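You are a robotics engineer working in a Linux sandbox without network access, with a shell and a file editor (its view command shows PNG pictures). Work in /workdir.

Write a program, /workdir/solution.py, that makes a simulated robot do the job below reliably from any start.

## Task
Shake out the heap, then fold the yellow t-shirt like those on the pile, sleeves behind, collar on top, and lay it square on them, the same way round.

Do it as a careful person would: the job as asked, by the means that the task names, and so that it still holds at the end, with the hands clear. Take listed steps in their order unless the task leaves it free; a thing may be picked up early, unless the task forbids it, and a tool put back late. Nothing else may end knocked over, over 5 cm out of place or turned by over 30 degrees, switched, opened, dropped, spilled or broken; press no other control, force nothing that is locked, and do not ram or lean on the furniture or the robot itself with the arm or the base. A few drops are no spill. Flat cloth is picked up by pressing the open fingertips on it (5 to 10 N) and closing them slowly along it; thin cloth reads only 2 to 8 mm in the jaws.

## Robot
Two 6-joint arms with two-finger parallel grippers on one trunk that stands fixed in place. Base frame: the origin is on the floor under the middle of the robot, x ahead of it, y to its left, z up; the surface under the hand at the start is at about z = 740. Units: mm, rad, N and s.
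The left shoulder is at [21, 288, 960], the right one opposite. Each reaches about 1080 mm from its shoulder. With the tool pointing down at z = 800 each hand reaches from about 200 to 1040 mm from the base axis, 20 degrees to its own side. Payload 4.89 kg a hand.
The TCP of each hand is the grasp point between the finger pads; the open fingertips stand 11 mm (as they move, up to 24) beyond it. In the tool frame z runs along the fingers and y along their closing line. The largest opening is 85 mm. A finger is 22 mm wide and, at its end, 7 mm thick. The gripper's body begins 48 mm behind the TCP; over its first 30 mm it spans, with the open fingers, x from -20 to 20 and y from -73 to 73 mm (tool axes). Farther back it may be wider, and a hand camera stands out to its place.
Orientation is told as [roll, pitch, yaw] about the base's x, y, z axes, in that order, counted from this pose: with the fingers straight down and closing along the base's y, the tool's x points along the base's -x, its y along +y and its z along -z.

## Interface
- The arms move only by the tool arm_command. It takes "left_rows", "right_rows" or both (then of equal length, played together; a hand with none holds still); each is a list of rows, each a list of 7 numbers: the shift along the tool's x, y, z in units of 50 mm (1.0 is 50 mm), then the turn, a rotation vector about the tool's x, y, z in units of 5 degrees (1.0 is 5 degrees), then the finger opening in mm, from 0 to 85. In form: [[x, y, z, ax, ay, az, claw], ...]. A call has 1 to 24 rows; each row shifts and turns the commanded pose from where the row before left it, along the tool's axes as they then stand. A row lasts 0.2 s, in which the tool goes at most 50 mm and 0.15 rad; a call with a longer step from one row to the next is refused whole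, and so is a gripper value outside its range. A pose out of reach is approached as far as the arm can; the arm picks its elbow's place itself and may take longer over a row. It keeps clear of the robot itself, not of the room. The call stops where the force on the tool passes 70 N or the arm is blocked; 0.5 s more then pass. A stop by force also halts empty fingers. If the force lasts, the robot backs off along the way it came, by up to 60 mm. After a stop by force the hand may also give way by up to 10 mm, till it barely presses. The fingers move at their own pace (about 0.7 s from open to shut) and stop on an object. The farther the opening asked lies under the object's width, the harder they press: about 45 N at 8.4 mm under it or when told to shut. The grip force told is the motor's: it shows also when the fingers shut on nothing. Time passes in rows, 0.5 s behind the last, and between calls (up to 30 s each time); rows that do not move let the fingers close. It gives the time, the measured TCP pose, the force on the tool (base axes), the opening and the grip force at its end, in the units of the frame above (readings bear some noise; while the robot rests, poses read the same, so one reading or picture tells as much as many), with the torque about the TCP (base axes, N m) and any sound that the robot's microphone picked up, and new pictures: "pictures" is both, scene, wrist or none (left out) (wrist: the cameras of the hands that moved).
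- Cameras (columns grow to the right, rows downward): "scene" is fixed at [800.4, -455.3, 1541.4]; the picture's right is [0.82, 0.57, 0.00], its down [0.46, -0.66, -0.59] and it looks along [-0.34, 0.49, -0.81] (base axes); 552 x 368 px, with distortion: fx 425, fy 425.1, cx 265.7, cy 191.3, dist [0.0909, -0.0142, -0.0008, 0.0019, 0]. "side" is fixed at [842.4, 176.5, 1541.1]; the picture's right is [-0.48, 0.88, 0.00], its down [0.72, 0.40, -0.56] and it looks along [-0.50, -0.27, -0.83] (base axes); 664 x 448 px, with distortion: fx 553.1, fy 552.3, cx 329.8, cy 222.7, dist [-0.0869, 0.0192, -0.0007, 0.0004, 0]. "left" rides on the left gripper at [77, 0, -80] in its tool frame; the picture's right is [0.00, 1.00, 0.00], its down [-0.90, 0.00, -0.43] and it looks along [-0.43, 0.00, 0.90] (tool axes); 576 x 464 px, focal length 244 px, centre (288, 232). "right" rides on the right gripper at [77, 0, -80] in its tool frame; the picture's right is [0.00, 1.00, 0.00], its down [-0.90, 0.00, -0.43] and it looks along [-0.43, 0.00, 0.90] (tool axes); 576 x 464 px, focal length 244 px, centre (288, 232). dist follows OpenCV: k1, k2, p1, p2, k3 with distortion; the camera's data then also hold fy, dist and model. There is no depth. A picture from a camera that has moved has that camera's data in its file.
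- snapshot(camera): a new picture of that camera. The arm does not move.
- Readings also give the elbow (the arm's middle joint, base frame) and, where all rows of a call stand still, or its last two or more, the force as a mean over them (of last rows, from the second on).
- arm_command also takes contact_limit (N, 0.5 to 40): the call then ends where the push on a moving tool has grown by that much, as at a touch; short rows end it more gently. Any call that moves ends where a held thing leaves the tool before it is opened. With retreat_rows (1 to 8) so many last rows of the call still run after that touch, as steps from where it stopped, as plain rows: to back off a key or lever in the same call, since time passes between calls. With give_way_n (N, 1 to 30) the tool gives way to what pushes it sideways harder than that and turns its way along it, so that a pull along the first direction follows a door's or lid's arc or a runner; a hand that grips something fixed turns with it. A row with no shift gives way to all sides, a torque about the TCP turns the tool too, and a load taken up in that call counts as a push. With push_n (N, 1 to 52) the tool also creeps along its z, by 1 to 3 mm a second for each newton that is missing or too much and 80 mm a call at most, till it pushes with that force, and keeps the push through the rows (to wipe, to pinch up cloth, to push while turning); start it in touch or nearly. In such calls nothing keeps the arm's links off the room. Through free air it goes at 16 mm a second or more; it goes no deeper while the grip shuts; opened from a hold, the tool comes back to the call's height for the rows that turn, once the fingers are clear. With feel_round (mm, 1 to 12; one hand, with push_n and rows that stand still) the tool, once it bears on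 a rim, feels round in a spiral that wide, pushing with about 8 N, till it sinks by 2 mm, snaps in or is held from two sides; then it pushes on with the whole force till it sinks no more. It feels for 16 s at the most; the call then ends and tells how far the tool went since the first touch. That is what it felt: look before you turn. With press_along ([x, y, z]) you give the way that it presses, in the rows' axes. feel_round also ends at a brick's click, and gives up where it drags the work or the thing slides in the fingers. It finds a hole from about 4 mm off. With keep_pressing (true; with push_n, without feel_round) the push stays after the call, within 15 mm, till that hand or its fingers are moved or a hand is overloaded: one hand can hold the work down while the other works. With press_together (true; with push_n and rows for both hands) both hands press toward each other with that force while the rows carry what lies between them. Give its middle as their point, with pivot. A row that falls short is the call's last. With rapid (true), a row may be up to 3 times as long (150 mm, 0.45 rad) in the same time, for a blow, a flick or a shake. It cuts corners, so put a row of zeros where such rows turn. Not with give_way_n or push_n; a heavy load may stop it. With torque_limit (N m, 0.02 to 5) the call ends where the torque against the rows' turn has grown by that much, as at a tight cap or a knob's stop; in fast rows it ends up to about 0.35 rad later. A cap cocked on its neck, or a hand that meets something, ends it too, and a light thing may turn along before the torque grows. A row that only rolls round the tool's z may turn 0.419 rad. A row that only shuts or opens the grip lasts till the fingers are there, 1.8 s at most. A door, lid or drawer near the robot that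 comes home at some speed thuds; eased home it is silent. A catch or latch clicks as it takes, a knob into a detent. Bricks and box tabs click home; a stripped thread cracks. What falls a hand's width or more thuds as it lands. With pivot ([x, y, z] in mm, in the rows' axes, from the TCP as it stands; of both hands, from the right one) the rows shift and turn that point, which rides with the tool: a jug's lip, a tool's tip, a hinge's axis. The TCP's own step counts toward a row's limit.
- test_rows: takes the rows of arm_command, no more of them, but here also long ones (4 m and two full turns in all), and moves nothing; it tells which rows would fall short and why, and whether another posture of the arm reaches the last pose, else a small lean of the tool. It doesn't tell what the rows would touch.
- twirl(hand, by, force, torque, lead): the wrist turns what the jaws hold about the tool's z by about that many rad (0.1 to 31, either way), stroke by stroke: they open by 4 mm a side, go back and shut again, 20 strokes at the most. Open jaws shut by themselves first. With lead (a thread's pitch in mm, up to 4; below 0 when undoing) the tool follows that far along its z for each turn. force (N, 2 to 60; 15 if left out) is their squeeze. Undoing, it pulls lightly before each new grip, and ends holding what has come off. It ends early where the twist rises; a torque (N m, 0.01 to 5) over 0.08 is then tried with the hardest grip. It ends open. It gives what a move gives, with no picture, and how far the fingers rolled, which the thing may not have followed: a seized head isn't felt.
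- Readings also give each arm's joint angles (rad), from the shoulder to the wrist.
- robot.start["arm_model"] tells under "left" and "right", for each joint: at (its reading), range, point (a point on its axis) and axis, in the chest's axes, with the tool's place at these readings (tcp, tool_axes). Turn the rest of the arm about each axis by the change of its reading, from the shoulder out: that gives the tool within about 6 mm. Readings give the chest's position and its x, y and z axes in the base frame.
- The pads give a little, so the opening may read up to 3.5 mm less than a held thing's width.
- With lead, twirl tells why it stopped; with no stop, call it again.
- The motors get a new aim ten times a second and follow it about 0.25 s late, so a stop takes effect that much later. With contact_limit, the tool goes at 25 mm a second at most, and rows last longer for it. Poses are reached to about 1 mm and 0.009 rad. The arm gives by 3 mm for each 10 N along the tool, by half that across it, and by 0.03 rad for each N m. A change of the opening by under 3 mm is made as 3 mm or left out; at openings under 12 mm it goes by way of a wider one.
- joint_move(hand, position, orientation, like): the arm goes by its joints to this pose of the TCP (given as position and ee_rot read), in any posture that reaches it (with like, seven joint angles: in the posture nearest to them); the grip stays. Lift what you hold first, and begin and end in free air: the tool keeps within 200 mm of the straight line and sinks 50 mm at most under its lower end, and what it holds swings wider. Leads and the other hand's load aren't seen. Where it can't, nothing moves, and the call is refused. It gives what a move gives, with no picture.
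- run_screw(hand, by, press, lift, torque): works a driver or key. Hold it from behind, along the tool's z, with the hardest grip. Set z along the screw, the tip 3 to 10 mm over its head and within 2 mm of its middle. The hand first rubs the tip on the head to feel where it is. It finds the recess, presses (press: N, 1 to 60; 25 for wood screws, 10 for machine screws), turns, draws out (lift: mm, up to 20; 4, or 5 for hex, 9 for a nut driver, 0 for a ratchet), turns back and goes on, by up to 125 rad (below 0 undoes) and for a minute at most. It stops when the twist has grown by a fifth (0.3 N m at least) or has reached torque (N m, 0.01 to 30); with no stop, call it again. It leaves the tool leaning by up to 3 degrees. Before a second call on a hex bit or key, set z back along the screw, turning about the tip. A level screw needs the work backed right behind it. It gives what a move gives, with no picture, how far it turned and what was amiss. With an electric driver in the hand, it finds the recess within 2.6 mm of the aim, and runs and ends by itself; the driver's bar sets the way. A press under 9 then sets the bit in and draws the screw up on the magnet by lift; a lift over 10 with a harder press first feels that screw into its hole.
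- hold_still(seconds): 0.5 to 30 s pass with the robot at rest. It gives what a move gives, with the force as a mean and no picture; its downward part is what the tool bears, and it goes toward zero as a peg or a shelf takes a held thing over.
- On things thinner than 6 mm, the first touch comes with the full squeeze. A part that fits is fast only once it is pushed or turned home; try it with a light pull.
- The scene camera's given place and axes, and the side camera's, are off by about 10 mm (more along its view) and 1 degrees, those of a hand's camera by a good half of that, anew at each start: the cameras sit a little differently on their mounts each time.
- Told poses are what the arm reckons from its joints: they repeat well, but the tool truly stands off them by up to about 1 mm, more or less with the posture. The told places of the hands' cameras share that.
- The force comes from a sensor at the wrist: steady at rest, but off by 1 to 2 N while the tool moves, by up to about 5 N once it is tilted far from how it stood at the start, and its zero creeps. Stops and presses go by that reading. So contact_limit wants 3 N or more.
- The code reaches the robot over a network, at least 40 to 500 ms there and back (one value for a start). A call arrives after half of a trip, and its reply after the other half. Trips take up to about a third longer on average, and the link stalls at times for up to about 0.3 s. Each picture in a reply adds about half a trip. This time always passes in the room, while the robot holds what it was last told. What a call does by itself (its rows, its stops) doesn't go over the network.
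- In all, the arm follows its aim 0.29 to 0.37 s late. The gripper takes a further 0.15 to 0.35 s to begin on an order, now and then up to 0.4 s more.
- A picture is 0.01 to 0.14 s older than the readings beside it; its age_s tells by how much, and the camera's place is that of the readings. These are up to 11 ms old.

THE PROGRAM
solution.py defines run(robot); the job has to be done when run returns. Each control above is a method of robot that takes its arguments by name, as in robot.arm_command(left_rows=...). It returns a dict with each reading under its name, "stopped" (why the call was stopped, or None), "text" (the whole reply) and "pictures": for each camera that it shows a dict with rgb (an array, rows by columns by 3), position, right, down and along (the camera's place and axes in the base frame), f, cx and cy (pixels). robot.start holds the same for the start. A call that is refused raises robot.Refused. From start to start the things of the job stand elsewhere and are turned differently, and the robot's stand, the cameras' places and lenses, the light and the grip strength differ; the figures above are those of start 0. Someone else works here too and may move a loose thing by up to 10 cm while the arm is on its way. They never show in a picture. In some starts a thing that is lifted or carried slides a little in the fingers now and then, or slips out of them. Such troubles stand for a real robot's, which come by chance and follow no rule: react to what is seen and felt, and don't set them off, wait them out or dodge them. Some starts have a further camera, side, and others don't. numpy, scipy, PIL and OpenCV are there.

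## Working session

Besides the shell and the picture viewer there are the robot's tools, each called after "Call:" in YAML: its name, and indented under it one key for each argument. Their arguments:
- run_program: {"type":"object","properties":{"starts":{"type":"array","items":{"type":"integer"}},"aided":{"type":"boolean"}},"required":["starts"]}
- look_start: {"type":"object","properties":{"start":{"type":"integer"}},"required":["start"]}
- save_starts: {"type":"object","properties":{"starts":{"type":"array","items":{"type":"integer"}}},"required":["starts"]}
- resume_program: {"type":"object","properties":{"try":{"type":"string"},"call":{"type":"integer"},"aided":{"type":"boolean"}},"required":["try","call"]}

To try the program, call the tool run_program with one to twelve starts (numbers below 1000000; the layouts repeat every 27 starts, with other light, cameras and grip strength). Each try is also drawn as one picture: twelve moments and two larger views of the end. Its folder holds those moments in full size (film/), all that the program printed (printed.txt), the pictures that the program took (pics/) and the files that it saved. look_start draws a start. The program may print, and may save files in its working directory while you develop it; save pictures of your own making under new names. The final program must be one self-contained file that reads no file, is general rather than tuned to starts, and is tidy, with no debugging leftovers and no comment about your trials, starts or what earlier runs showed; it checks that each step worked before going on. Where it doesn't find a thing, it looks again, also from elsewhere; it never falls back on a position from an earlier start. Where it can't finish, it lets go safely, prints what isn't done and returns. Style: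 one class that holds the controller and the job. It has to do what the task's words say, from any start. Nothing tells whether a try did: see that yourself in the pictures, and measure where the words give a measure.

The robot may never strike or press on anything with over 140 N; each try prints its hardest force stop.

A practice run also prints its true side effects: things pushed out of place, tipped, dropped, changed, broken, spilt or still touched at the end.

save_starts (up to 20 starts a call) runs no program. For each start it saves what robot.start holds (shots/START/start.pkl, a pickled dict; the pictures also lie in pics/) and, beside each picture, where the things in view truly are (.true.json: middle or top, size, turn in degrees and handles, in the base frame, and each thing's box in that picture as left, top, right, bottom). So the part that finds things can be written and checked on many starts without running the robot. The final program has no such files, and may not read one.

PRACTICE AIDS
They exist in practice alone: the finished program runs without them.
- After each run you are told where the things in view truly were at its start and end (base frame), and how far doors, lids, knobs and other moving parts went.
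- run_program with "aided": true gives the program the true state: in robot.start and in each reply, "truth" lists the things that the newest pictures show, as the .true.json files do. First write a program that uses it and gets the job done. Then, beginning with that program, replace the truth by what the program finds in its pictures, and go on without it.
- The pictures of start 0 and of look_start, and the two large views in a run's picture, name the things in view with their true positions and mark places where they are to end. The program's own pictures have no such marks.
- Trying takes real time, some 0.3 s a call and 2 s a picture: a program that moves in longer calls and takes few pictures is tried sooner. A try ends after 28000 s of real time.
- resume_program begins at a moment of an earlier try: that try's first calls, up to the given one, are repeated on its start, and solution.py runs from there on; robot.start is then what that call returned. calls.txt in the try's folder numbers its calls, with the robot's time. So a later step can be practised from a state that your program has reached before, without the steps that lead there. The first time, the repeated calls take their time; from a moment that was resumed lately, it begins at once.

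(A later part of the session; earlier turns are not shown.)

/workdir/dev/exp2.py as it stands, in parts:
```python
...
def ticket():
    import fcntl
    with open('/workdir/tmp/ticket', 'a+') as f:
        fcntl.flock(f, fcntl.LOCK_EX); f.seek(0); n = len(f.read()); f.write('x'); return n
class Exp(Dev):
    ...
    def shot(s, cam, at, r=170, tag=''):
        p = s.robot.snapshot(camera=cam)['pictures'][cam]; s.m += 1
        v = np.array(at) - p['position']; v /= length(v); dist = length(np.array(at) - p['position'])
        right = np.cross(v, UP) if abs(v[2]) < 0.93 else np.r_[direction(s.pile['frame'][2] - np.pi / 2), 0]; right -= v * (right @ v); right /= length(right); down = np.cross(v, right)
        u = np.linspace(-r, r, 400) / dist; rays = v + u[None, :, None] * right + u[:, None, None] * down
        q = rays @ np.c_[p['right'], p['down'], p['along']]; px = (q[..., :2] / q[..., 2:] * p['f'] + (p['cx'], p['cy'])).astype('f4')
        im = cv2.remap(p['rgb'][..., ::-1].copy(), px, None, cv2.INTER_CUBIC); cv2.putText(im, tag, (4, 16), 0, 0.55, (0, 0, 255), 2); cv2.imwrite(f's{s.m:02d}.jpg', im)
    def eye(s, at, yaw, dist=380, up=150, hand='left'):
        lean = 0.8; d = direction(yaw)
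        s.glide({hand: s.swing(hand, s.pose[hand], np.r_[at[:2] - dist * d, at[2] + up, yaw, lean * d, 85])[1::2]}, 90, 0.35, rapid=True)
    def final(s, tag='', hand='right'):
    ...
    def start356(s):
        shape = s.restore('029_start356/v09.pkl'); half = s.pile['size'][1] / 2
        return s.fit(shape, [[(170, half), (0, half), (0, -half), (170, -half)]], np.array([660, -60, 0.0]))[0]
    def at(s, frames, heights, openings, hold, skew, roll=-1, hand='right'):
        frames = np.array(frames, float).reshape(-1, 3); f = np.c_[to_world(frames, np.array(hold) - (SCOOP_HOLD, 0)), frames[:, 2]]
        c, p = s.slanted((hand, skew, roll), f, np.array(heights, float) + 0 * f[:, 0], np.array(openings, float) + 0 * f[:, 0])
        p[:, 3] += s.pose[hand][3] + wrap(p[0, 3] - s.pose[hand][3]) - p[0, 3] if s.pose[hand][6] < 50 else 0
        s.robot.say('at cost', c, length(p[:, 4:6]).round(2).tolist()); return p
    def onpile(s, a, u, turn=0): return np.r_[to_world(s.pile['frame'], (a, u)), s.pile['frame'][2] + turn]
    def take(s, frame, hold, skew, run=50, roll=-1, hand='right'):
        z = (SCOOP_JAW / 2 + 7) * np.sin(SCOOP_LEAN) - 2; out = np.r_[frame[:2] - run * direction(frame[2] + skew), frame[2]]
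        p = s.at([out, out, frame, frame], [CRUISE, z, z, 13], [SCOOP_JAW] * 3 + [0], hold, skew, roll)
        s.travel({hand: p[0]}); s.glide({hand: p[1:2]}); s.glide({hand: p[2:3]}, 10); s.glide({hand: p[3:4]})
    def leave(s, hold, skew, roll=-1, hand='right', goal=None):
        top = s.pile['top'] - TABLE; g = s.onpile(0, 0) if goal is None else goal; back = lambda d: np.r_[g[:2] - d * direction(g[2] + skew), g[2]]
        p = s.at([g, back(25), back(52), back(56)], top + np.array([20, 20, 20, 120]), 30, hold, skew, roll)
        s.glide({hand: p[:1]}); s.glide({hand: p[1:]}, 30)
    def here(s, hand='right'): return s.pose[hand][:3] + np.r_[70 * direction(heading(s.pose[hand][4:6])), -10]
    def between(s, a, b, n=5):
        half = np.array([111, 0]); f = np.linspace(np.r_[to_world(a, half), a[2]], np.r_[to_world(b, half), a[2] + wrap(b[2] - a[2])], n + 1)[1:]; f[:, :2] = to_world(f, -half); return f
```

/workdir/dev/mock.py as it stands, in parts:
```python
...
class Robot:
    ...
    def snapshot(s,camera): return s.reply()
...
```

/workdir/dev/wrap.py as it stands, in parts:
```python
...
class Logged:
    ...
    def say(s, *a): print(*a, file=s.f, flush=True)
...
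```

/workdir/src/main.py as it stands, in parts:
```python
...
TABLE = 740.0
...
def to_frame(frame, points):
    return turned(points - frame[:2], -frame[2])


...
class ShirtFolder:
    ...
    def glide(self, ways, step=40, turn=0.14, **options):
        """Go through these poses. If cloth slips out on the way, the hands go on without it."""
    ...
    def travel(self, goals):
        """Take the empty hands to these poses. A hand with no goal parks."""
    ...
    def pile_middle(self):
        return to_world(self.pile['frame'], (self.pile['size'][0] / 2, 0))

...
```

```bash
cd /workdir; cat dev/wrap.py; cat dev/exp2.py; cat dev/x5.py; cat dev/last.sh
```

```text
# ---- development wrapper
import os, re, time, pickle, traceback
np.set_printoptions(precision=1, suppress=True, linewidth=200)
class Logged:
    def __init__(s, robot):
        s.r = robot; s.start = robot.start; s.Refused = robot.Refused; s.f = open('log.txt', 'w'); s.n = 0; s.t0 = time.time(); s.last = None
    def say(s, *a): print(*a, file=s.f, flush=True)
    def __getattr__(s, name):
        def call(**k):
            t = time.time(); r = getattr(s.r, name)(**k); s.n += 1
            hs = [h for h in HANDS if h + '_rows' in k]
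            if hs:
                s.say(f"#{s.n} t={r['time_s']:.0f} real={time.time()-t:.0f} n={len(k[hs[0]+'_rows'])}", *[f"{h[0]} {np.array(r[h+'_position']).round().astype(int).tolist()} g={r[h+'_finger_gap']} F={length(np.array(r[h+'_wrist_force'])):.0f}" for h in hs], *[x for x in k if 'rows' not in x], (r['stopped'] or '')[:110], *[l[:200] for l in r['text'].split('\n') if 'out of reach' in l])
            for t in r.get('truth', []) or []:
                if 'yellow' in t['name']: s.last = t
            return r
        return call
    def truth(s):
        t = s.last
        if t: s.say('   T', np.array(t['own_corners'] + [t['neck']]).astype(int).tolist(), 'box', np.array(t['corners'])[:, :2].astype(int).tolist(), t['top_z'], t['lies_open'])
def startno(): return int(re.search(r'start(\d+)', os.getcwd()).group(1))
def traced(name):
    def f(s, *a, **k):
        s.robot.say(f'> {name} (after call {s.robot.n})'); r = getattr(ShirtFolder, name)(s, *a, **k)
        if name == 'plan_lay': s.robot.say('<', a[1:], r and (r['frame'] * (1, 1, 57.3), round(r['cost'], 1)))
        elif name in ('find_hem', 'body_lies_flat', 'sleeves_lie_flat', 'pinch', 'set_down'): s.robot.say('<', name, r)
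        return r
    return f
class Dev(ShirtFolder):
    k = 0
    def keep(s, im, tag):
        s.k += 1; im = np.nan_to_num(im).clip(0, 255).astype('u1')[::-1, :, ::-1].copy(); cv2.putText(im, f'{startno()} c{s.robot.n} {tag}', (4, 16), 0, 0.55, (0, 0, 255), 2); cv2.imwrite(f'v{s.k:02d}.jpg', im)
    def look_at(s, place):
        views = super().look_at(place); s.robot.truth()
        z = TABLE + 4 if s.pile is None or s.from_pile(place) > 0 else s.pile['top'] + 10
        g = grid_around(place, 300, 1.25); L = s.from_above(views, g, z)
        w = np.array([1 / (length(g - s.mounted(v, s.mounts[v['hand']])[0][:2]) + 30) ** 6 for v in views])[..., None] * ~np.isnan(L)
        s.keep(np.nansum(L * w, 0) / w.sum(0), '')
        pickle.dump(dict(place=place, views=[dict(v, colour=v['colour'].astype('f2'), grey=None, clear=None) for v in views], mounts=s.mounts, edges=s.edges, walls=s.walls, pile=s.pile and {k: x for k, x in s.pile.items() if k != 'views'}, truth=s.robot.last), open(f'v{s.k:02d}.pkl', 'wb'))
        return views
    def find_pile(s, place):
        r = super().find_pile(place); s.robot.say('pile', r and (s.pile_middle(), np.degrees(s.pile['frame'][2]).round(1), s.pile['size'], s.pile['top']), 'edges', s.edges[:, 2]); return r
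    def snap(s, at, cam='scene', r=260, tag=''):
        cams = [c for c in ('side', 'scene') if c in s.robot.start['pictures']]; cam = cams[0]
        p = s.robot.snapshot(camera=cam)['pictures'][cam]; s.k += 1
        v = np.array(at) - p['position']; z = v @ p['along']
        c = np.array([v @ p['right'] / z * p['f'] + p['cx'], v @ p['down'] / z * p['f'] + p['cy']]); k = 240 / (r * p['f'] / z)
        im = cv2.warpAffine(p['rgb'][..., ::-1], np.array([[k, 0, 240 - k * c[0]], [0, k, 240 - k * c[1]]]), (480, 480), flags=cv2.INTER_CUBIC)
        cv2.putText(im, f'{startno()} c{s.robot.n} {tag}', (4, 16), 0, 0.55, (0, 0, 255), 2); cv2.imwrite(f'v{s.k:02d}.jpg', im)
    def plan_stacking(s, frame):
        r = super().plan_stacking(frame); s.robot.say('stacking', r[0], [(h, wrap(heading(p[0, 4:6]) - frame[2]).round(2), length(p[:, 4:6]).round(1).tolist()) for h, p in (r[1] or {}).items()]); return r
    def fit(s, shape, edges, frame):
        f, m = super().fit(shape, edges, frame); s.robot.say('   fit', len(edges[0]), f * (1, 1, 57.3), m.mean().round(1), m.max().round(1)); return f, m
for _n in ('plan_lay', 'find_hem', 'body_lies_flat', 'sleeves_lie_flat', 'pinch', 'set_down', 'shake_and_lay', 'spread_sleeves', 'fold', 'fold_sides', 'fold_top', 'slide', 'stack', 'let_go'):
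    if hasattr(ShirtFolder, _n): setattr(Dev, _n, traced(_n))
def variant(cls): return cls
def run(robot):
    warnings.simplefilter('ignore'); r = Logged(robot)
    try: variant(Dev)(r).run()
    except Exception: r.say(traceback.format_exc()); print(traceback.format_exc()[-600:])
    r.say('END real', round(time.time() - r.t0))

# ---- transfer experiments
def ticket():
    import fcntl
    with open('/workdir/tmp/ticket', 'a+') as f:
        fcntl.flock(f, fcntl.LOCK_EX); f.seek(0); n = len(f.read()); f.write('x'); return n
class Exp(Dev):
    m = 0
    def restore(s, path, pile_path=None):
        d = pickle.load(open('/workdir/runs/' + path, 'rb')); s.mounts, s.edges, s.walls, s.pile = d['mounts'], d['edges'], d['walls'], d['pile']
        s.shirt_place = d['place']; views = [dict(v, colour=v['colour'].astype('f4')) for v in d['views']]
        s.state = s.robot.hold_still(seconds=0.5)
        for h in HANDS:
            s.read_poses(); out = heading(s.pose[h][:2] - BASE[h][:2]); s.pose[h][3] = out + wrap(s.pose[h][3] - out); s.pose[h][6] = 85
        return s.measure_shirt(views, d['place'])
    def shot(s, cam, at, r=170, tag=''):
        p = s.robot.snapshot(camera=cam)['pictures'][cam]; s.m += 1
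        v = np.array(at) - p['position']; v /= length(v); dist = length(np.array(at) - p['position'])
        right = np.cross(v, UP) if abs(v[2]) < 0.93 else np.r_[direction(s.pile['frame'][2] - np.pi / 2), 0]; right -= v * (right @ v); right /= length(right); down = np.cross(v, right)
        u = np.linspace(-r, r, 400) / dist; rays = v + u[None, :, None] * right + u[:, None, None] * down
        q = rays @ np.c_[p['right'], p['down'], p['along']]; px = (q[..., :2] / q[..., 2:] * p['f'] + (p['cx'], p['cy'])).astype('f4')
        im = cv2.remap(p['rgb'][..., ::-1].copy(), px, None, cv2.INTER_CUBIC); cv2.putText(im, tag, (4, 16), 0, 0.55, (0, 0, 255), 2); cv2.imwrite(f's{s.m:02d}.jpg', im)
    def eye(s, at, yaw, dist=380, up=150, hand='left'):
        lean = 0.8; d = direction(yaw)
        s.glide({hand: s.swing(hand, s.pose[hand], np.r_[at[:2] - dist * d, at[2] + up, yaw, lean * d, 85])[1::2]}, 90, 0.35, rapid=True)
    def final(s, tag='', hand='right'):
        c = s.pile_middle(); yaw = s.pile['frame'][2]; out = heading(c - BASE[hand][:2]); 
        if abs(wrap(yaw - out)) > 2: yaw += np.pi
        yaw = out + wrap(yaw - out)
        s.travel({hand: np.r_[c - 70 * direction(yaw), TABLE + 290, yaw, 0.15 * direction(yaw), 85], **{h: s.pose[h] for h in HANDS if h != hand}}); s.state = s.robot.hold_still(seconds=0.5)
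        s.shot(hand, np.r_[c, 800], 160, tag); r = s.robot.r.arm_command(**{hand + '_rows': [[0, 0, 0, 0, 0, 0, 85]]}, pictures='wrist')
        for t in r.get('truth', []):
            if 'yellow' in t['name']: s.robot.say('TRUTH', tag, 'top', t['top_z'], 'box', to_frame(s.pile['frame'], np.array(t['corners'])[:, :2]).round().tolist(), 'own', to_frame(s.pile['frame'], np.array(t['own_corners'] + [t['neck']])[:, :2]).round().tolist(), 'z', t['centre'][2])
            elif 'blue' in t['name']: s.robot.say('TRUTH blue', t['centre'], t.get('yaw_deg', t.get('yaw')))
    def spread(s, spots, hand='right', w0=40, push=3, w1=85):
        for k, spot in enumerate(spots):
            c = to_world(s.pile['frame'], spot); out = heading(c - BASE[hand][:2]); yaw = min((s.pile['frame'][2] + j * np.pi for j in range(-2, 3)), key=lambda a: abs(a - out))
            p = np.r_[c, s.pile['top'] + 80, yaw, 0, 0, w0]
            s.travel({hand: p, **{h: s.pose[h] for h in HANDS if h != hand}}) if k == 0 else s.glide({hand: [p]})
            p[2] = s.pile['top'] + 22; s.glide({hand: [p]})
            rows = np.tile(p, (7, 1)); rows[4:, 6] = w1; s.command({hand: rows}, push_n=push); s.read_poses()
            p = s.pose[hand].copy(); p[2] += 70; s.glide({hand: [p]})
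    def start356(s):
        shape = s.restore('029_start356/v09.pkl'); half = s.pile['size'][1] / 2
        return s.fit(shape, [[(170, half), (0, half), (0, -half), (170, -half)]], np.array([660, -60, 0.0]))[0]
    def at(s, frames, heights, openings, hold, skew, roll=-1, hand='right'):
        frames = np.array(frames, float).reshape(-1, 3); f = np.c_[to_world(frames, np.array(hold) - (SCOOP_HOLD, 0)), frames[:, 2]]
        c, p = s.slanted((hand, skew, roll), f, np.array(heights, float) + 0 * f[:, 0], np.array(openings, float) + 0 * f[:, 0])
        p[:, 3] += s.pose[hand][3] + wrap(p[0, 3] - s.pose[hand][3]) - p[0, 3] if s.pose[hand][6] < 50 else 0
        s.robot.say('at cost', c, length(p[:, 4:6]).round(2).tolist()); return p
    def onpile(s, a, u, turn=0): return np.r_[to_world(s.pile['frame'], (a, u)), s.pile['frame'][2] + turn]
    def take(s, frame, hold, skew, run=50, roll=-1, hand='right'):
        z = (SCOOP_JAW / 2 + 7) * np.sin(SCOOP_LEAN) - 2; out = np.r_[frame[:2] - run * direction(frame[2] + skew), frame[2]]
        p = s.at([out, out, frame, frame], [CRUISE, z, z, 13], [SCOOP_JAW] * 3 + [0], hold, skew, roll)
        s.travel({hand: p[0]}); s.glide({hand: p[1:2]}); s.glide({hand: p[2:3]}, 10); s.glide({hand: p[3:4]})
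    def leave(s, hold, skew, roll=-1, hand='right', goal=None):
        top = s.pile['top'] - TABLE; g = s.onpile(0, 0) if goal is None else goal; back = lambda d: np.r_[g[:2] - d * direction(g[2] + skew), g[2]]
        p = s.at([g, back(25), back(52), back(56)], top + np.array([20, 20, 20, 120]), 30, hold, skew, roll)
        s.glide({hand: p[:1]}); s.glide({hand: p[1:]}, 30)
    def here(s, hand='right'): return s.pose[hand][:3] + np.r_[70 * direction(heading(s.pose[hand][4:6])), -10]
    def between(s, a, b, n=5):
        half = np.array([111, 0]); f = np.linspace(np.r_[to_world(a, half), a[2]], np.r_[to_world(b, half), a[2] + wrap(b[2] - a[2])], n + 1)[1:]; f[:, :2] = to_world(f, -half); return f
def variant(cls):
    k = ticket()
    class V(Exp):
        def run(s):
            frame = s.start356(); hand = 'right'; top = s.pile['top'] - TABLE; s.robot.say('variant', k, frame, to_frame(s.pile['frame'], frame[:2]))
            if k == 0:
                hold, skew = (26, -66), 0.6
                s.take(frame, hold, skew); s.eye(np.array([770, -60, 760]), -1.2, 330, 190); s.shot('left', s.here(), tag='shut')
                s.glide({hand: s.at(s.between(frame, s.onpile(250, 200)), [13, 13, 20, 35, top + 25], 0, hold, skew)}, 35); s.eye(np.array([860, -300, 780]), -0.9, 380, 170); s.shot('left', s.here(), tag='behind')
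                for t, h in ((0.75, 32), (0.5, 30), (0.25, 22), (0, 15)):
                    s.glide({hand: s.at([s.onpile(230 * t, 185 * t)], top + h, 0, hold, skew)}, 30); s.shot('left', s.here(), tag=f'{t}')
                s.leave(hold, skew)
            else:
                hold, skew = (32, 0), 0
                s.take(frame, hold, skew, 42)
                s.glide({hand: s.at(np.vstack([s.between(frame, s.onpile(290, 60), 4), s.onpile(260, 0)]), [13, 13, 13, 30, top + 16], 0, hold, skew)}, 35); s.eye(np.array([860, -400, 780]), -0.5, 380, 170); s.shot('left', s.here(), tag='behind')
                for path in ([(222, 0, 62), (162, 0, 82)], [(100, 20, 72), (60, 45, 52)], [(30, 70, 16)], [(10, 30, 15)], [(0, 0, 15)]):
                    s.glide({hand: s.at([s.onpile(a, u) for a, u, h in path], [top + h for a, u, h in path], 0, hold, skew)}, 25); s.shot('left', s.here(), tag=f'{path[-1]}')
                s.leave(hold, skew)
            s.shot('left', np.r_[s.pile_middle(), 790], tag='left'); s.travel({hand: s.pose[hand]}); s.final('landed')
    return V
#!/bin/bash
# montage of the last n runs, one row each
cd /workdir; rm -f tmp/v.jpg; python3 - "$@" <<'P'
import sys,glob,cv2,numpy as np; sys.path.insert(0,'dev'); from mont import mont
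n=int(sys.argv[1]); cols=int(sys.argv[2]); w=int(sys.argv[3]); rows=[]
for d in sorted(glob.glob('runs/0*'))[-n:]:
    f=sorted(glob.glob(d+'/s[0-9]*.jpg'))+sorted(glob.glob(d+'/v[0-9]*.jpg')); print(d,[l[:330] for l in open(d+'/log.txt') if l.startswith(('TRUTH','END','Runtime','variant'))])
    if f: mont(f,'tmp/r.jpg',cols,w); rows.append(cv2.imread('tmp/r.jpg'))
W=max(r.shape[1] for r in rows); cv2.imwrite('tmp/v.jpg',np.vstack([np.pad(r,((0,4),(0,W-r.shape[1]),(0,0))) for r in rows]))
P
```

```bash
cd /workdir; cat runs/032*/log.txt | cut -c1-220; cat >> dev/exp2.py <<'E'
    def blue(s, tag=''):
        r = s.robot.r.snapshot(camera='scene'); out = []
        for t in r.get('truth', []):
            if 'yellow' not in t['name'] and 'shirt' in t['name']: out.append((t['name'][:6], to_frame(s.pile['frame'], np.array(t['centre'][:2])).round().tolist(), round(t['centre'][2])))
        s.robot.say('TRUTH pile', tag, out)
E
cat > dev/x6.py <<'E'
def variant(cls):
    k = ticket()
    class V(Exp):
        def run(s):
            frame = s.start356(); hand = 'right'; top = s.pile['top'] - TABLE; s.robot.say('variant', k, frame, to_frame(s.pile['frame'], frame[:2]))
            hold, skew = (26, -66), 0.6
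            prof = [((0.85, 70), (0.65, 90), (0.45, 85), (0.25, 58), (0.1, 32), (0, 15)),
                    ((0.85, 50), (0.65, 62), (0.45, 60), (0.25, 45), (0.1, 28), (0, 15)),
                    ((0.85, 80), (0.65, 120), (0.45, 125), (0.25, 90), (0.1, 45), (0, 15))][k]
            s.take(frame, hold, skew)
            s.glide({hand: s.at(s.between(frame, s.onpile(250, 200)), [13, 13, 20, 35, top + 25], 0, hold, skew)}, 35); s.eye(np.array([860, -300, 780]), -0.9, 380, 170); s.blue('behind')
            for i, (t, h) in enumerate(prof):
                s.glide({hand: s.at([s.onpile(230 * t, 185 * t)], top + h, 0, hold, skew)}, 30)
                if i in (1, 2, 3, 5): s.shot('left', s.here() - (0, 0, h / 2), tag=f'{t} {h}'); s.blue(f'{t}')
            s.leave(hold, skew)
            s.shot('left', np.r_[s.pile_middle(), 790], tag='left'); s.travel({hand: s.pose[hand]}); s.final('landed'); s.blue('end')
    return V
E
rm -f tmp/ticket; cat src/main.py dev/wrap.py dev/exp2.py dev/x6.py > solution.py
```

```text
   fit 4 [652.  -63.   -0.7] 6.7 14.5
variant 0 [652. -63.  -0.] [331.  356.2]
at cost 0.0 [0.8, 0.8, 0.8, 0.8]
#2 t=245 real=3 n=12 l [430, 560, 1084] g=85.1 F=0 r [622, -166, 898] g=45.9 F=3 rapid 
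#3 t=248 real=2 n=4 r [622, -166, 777] g=45.9 F=3 
#4 t=250 real=6 n=5 r [664, -137, 778] g=45.9 F=3 
#5 t=251 real=10 n=1 r [664, -138, 771] g=8.5 F=3 
#6 t=253 real=15 n=7 l [646, 263, 968] g=85.1 F=1 rapid 
at cost 0.0 [0.8, 0.8, 0.8, 0.8, 0.8]
#8 t=257 real=24 n=15 r [821, -236, 817] g=7.0 F=1 
#9 t=259 real=13 n=6 l [616, 11, 968] g=85.1 F=1 rapid 
at cost 0.0 [0.8]
#11 t=261 real=11 n=4 r [837, -333, 824] g=7.0 F=2 
at cost 0.0 [0.8]
#13 t=262 real=11 n=3 r [850, -405, 821] g=7.0 F=1 
at cost 0.0 [0.8]
#15 t=264 real=13 n=3 r [861, -478, 814] g=7.0 F=2 
at cost 0.0 [0.8]
#17 t=265 real=14 n=3 r [874, -551, 808] g=7.8 F=7 
at cost 0.16017921084837222 [0.8, 0.65, 0.65, 0.66]
#19 t=267 real=14 n=1 r [874, -552, 811] g=30.0 F=2 
#20 t=269 real=13 n=7 r [876, -605, 913] g=29.6 F=1 
#22 t=272 real=3 n=11 l [431, 559, 1085] g=85.1 F=0 r [876, -605, 913] g=29.6 F=2 rapid 
#23 t=274 real=2 n=6 l [430, 560, 1084] g=85.1 F=0 r [820, -493, 1054] g=85.1 F=1 rapid 
TRUTH landed top 811.0 box [[4.0, 92.0], [6.0, -96.0], [199.0, -81.0], [195.0, 112.0]] own [[199.0, 72.0], [182.0, -35.0], [106.0, -42.0], [75.0, 79.0], [206.0, 5.0]] z 781.0
TRUTH blue [870.0, -502.0, 771.0] -29.0
END real 169
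```

Call:
resume_program:
  try: "029_start356"
  call: 123
  aided: true

```text
start 356: the program ran to its end; ended at 277 s after 31 calls; force stops 0; side effects: none; picture: runs/034_start356/film.png
truly, at the start (base frame, mm): yellow tie-dyed t-shirt middle [646.0, 0.0, 774.0], its own corners (two of the hem, then the upper outer ends) [[704.0, 55.0, 742.0], [655.0, 2.0, 741.0], [548.0, 46.0, 741.0], [736.0, -26.0, 741.0]], the middle of its top edge [563.0, -36.0, 748.0], 20% lying open
truly, at the end (base frame, mm): yellow tie-dyed t-shirt middle [840.0, -438.0, 791.0], its own corners (two of the hem, then the upper outer ends) [[825.0, -309.0, 782.0], [928.0, -377.0, 785.0], [891.0, -455.0, 790.0], [761.0, -415.0, 778.0]], the middle of its top edge [892.0, -334.0, 787.0], 30% lying open; folded blue t-shirt middle [861.0, -445.0, 771.0], turned -28.0 degrees; folded pink t-shirt middle [861.0, -433.0, 750.0], turned -29.0 degrees
```

Call:
resume_program:
  try: "029_start356"
  call: 123
  aided: true

```text
start 356: the program ran to its end; ended at 278 s after 31 calls; force stops 0; side effects: none; picture: runs/035_start356/film.png
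truly, at the start (base frame, mm): yellow tie-dyed t-shirt middle [646.0, 0.0, 774.0], its own corners (two of the hem, then the upper outer ends) [[704.0, 55.0, 742.0], [655.0, 2.0, 741.0], [548.0, 46.0, 741.0], [736.0, -26.0, 741.0]], the middle of its top edge [563.0, -36.0, 748.0], 20% lying open
truly, at the end (base frame, mm): yellow tie-dyed t-shirt middle [839.0, -439.0, 788.0], its own corners (two of the hem, then the upper outer ends) [[830.0, -314.0, 771.0], [926.0, -378.0, 785.0], [890.0, -456.0, 790.0], [765.0, -420.0, 766.0]], the middle of its top edge [891.0, -335.0, 781.0], 30% lying open; folded blue t-shirt middle [867.0, -462.0, 771.0], turned -26.0 degrees; folded pink t-shirt middle [864.0, -441.0, 750.0], turned -29.0 degrees
```

```bash
cd /workdir; bash dev/last.sh 2 6 320
```

```text
runs/034_start356 ['variant 0 [652. -63.  -0.] [331.  356.2]\n', "TRUTH pile behind [('folded', [116.0, 0.0], 771), ('folded', [125.0, 5.0], 750)]\n", "TRUTH pile 0.65 [('folded', [116.0, 0.0], 771), ('folded', [125.0, 5.0], 750)]\n", "TRUTH pile 0.45 [('folded', [116.0, 0.0], 771), ('folded', [125.0, 5.0], 750)]\n", "TRUTH pile 0.25 [('folded', [116.0, 0.0], 771), ('folded', [125.0, 5.0], 750)]\n", "TRUTH pile 0 [('folded', [105.0, -10.0], 771), ('folded', [115.0, -3.0], 750)]\n", 'TRUTH landed top 812.0 box [[4.0, 98.0], [5.0, -97.0], [208.0, -85.0], [198.0, 114.0]] own [[201.0, 85.0], [191.0, -38.0], [105.0, -44.0], [77.0, 89.0], [211.0, 14.0]] z 791.0\n', 'TRUTH blue [861.0, -445.0, 771.0] -28.0\n', "TRUTH pile end [('folded', [99.0, -13.0], 771), ('folded', [110.0, -7.0], 750)]\n", 'END real 355\n']
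runs/035_start356 ['variant 1 [652. -63.  -0.] [331.  356.2]\n', "TRUTH pile behind [('folded', [116.0, 0.0], 771), ('folded', [125.0, 5.0], 750)]\n", "TRUTH pile 0.65 [('folded', [116.0, 0.0], 771), ('folded', [125.0, 5.0], 750)]\n", "TRUTH pile 0.45 [('folded', [116.0, 0.0], 771), ('folded', [125.0, 5.0], 750)]\n", "TRUTH pile 0.25 [('folded', [114.0, -1.0], 771), ('folded', [124.0, 5.0], 750)]\n", "TRUTH pile 0 [('folded', [93.0, -22.0], 771), ('folded', [110.0, -9.0], 750)]\n", 'TRUTH landed top 812.0 box [[8.0, 102.0], [5.0, -97.0], [207.0, -84.0], [197.0, 106.0]] own [[199.0, 78.0], [190.0, -37.0], [104.0, -43.0], [74.0, 83.0], [210.0, 15.0]] z 788.0\n', 'TRUTH blue [867.0, -462.0, 771.0] -26.0\n', "TRUTH pile end [('folded', [87.0, -26.0], 771), ('folded', [104.0, -13.0], 750)]\n", 'END real 192\n']
```

View /workdir/tmp/v.jpg

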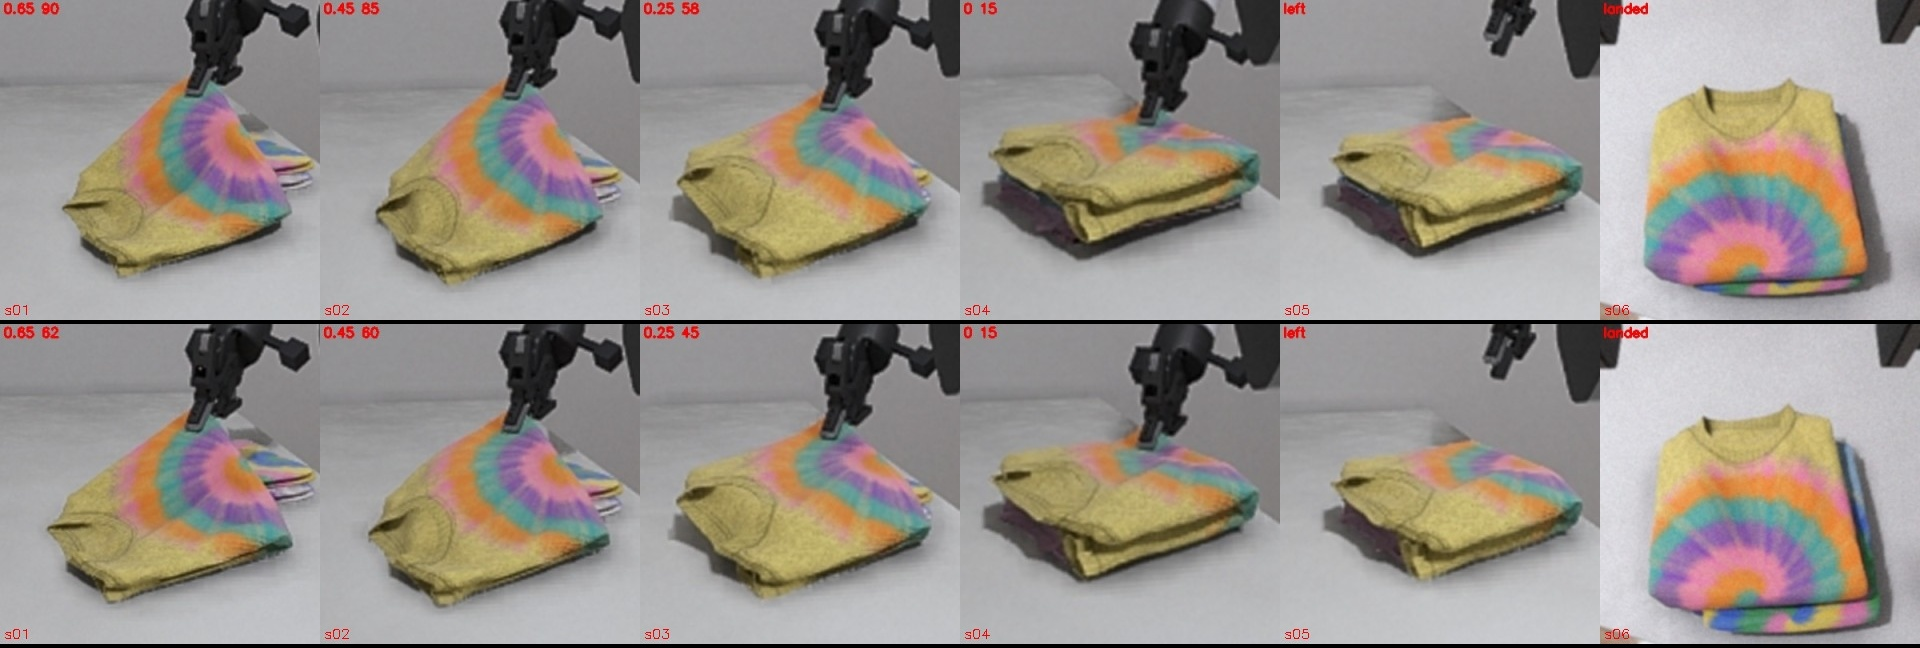

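```bash
cd /workdir; python3 - <<'E'
s=open('dev/x6.py').read()
a=s.index("prof = ["); b=s.index("[k]\n")
s=s[:a]+"""prof = [((0.85, 70), (0.6, 100), (0.35, 110), (0.13, 105), (0.04, 60), (0, 22)),
                    ((0.85, 70), (0.6, 110), (0.4, 140), (0.19, 145), (0.06, 80), (0, 22))]"""+s[b:]
open('dev/x6.py','w').write(s)
s=open('dev/exp2.py').read()
s=s.replace("top + np.array([20, 20, 20, 120]), 30","top + np.array([28, 28, 28, 120]), 30")
open('dev/exp2.py','w').write(s)
E
rm -f tmp/ticket; cat src/main.py dev/wrap.py dev/exp2.py dev/x6.py > solution.py
```

```text
(no output)
```

Call:
resume_program:
  try: "029_start356"
  call: 123
  aided: true

```text
start 356: the program ran to its end; ended at 279 s after 31 calls; force stops 0; side effects: none; picture: runs/036_start356/film.png
truly, at the start (base frame, mm): yellow tie-dyed t-shirt middle [646.0, 0.0, 774.0], its own corners (two of the hem, then the upper outer ends) [[704.0, 55.0, 742.0], [655.0, 2.0, 741.0], [548.0, 46.0, 741.0], [736.0, -26.0, 741.0]], the middle of its top edge [563.0, -36.0, 748.0], 20% lying open
truly, at the end (base frame, mm): yellow tie-dyed t-shirt middle [844.0, -435.0, 795.0], its own corners (two of the hem, then the upper outer ends) [[837.0, -310.0, 786.0], [930.0, -377.0, 785.0], [892.0, -455.0, 790.0], [765.0, -409.0, 792.0]], the middle of its top edge [899.0, -331.0, 783.0], 30% lying open; folded blue t-shirt middle [858.0, -424.0, 771.0], turned -29.0 degrees; folded pink t-shirt middle [858.0, -414.0, 750.0], turned -30.0 degrees
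```

Call:
resume_program:
  try: "029_start356"
  call: 123
  aided: true

```text
start 356: the program ran to its end; ended at 277 s after 31 calls; force stops 0; side effects: none; picture: runs/037_start356/film.png
truly, at the start (base frame, mm): yellow tie-dyed t-shirt middle [646.0, 0.0, 774.0], its own corners (two of the hem, then the upper outer ends) [[704.0, 55.0, 742.0], [655.0, 2.0, 741.0], [548.0, 46.0, 741.0], [736.0, -26.0, 741.0]], the middle of its top edge [563.0, -36.0, 748.0], 20% lying open
truly, at the end (base frame, mm): yellow tie-dyed t-shirt middle [850.0, -443.0, 798.0], its own corners (two of the hem, then the upper outer ends) [[844.0, -315.0, 790.0], [927.0, -405.0, 785.0], [882.0, -468.0, 790.0], [782.0, -417.0, 791.0]], the middle of its top edge [905.0, -344.0, 783.0], 26% lying open; folded blue t-shirt middle [858.0, -424.0, 771.0], turned -29.0 degrees; folded pink t-shirt middle [858.0, -414.0, 750.0], turned -30.0 degrees
```

```bash
cd /workdir; bash dev/last.sh 2 6 320
```

```text
runs/036_start356 ['variant 0 [652. -63.  -0.] [331.  356.2]\n', "TRUTH pile behind [('folded', [116.0, 0.0], 771), ('folded', [125.0, 5.0], 750)]\n", "TRUTH pile 0.6 [('folded', [116.0, 0.0], 771), ('folded', [125.0, 5.0], 750)]\n", "TRUTH pile 0.35 [('folded', [116.0, 0.0], 771), ('folded', [125.0, 5.0], 750)]\n", "TRUTH pile 0.13 [('folded', [116.0, 0.0], 771), ('folded', [125.0, 5.0], 750)]\n", "TRUTH pile 0 [('folded', [116.0, 0.0], 771), ('folded', [125.0, 5.0], 750)]\n", 'TRUTH landed top 821.0 box [[12.0, 98.0], [8.0, -97.0], [207.0, -86.0], [206.0, 114.0]] own [[206.0, 74.0], [192.0, -40.0], [106.0, -44.0], [84.0, 89.0], [217.0, 10.0]] z 795.0\n', 'TRUTH blue [858.0, -424.0, 771.0] -29.0\n', "TRUTH pile end [('folded', [116.0,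 0.0], 771), ('folded', [125.0, 5.0], 750)]\n", 'END real 180\n']
runs/037_start356 ['variant 1 [652. -63.  -0.] [331.  356.2]\n', "TRUTH pile behind [('folded', [116.0, 0.0], 771), ('folded', [125.0, 5.0], 750)]\n", "TRUTH pile 0.6 [('folded', [116.0, 0.0], 771), ('folded', [125.0, 5.0], 750)]\n", "TRUTH pile 0.4 [('folded', [116.0, 0.0], 771), ('folded', [125.0, 5.0], 750)]\n", "TRUTH pile 0.19 [('folded', [116.0, 0.0], 771), ('folded', [125.0, 5.0], 750)]\n", "TRUTH pile 0 [('folded', [116.0, 0.0], 771), ('folded', [125.0, 5.0], 750)]\n", 'TRUTH landed top 832.0 box [[22.0, 74.0], [-3.0, -94.0], [174.0, -98.0], [203.0, 104.0]] own [[205.0, 66.0], [166.0, -51.0], [89.0, -42.0], [85.0, 70.0], [209.0, -2.0]] z 798.0\n', 'TRUTH blue [858.0, -424.0, 771.0] -29.0\n', "TRUTH pile end [('folded', [116.0, 0.0], 771), ('folded', [125.0, 5.0], 750)]\n", 'END real 190\n']
```

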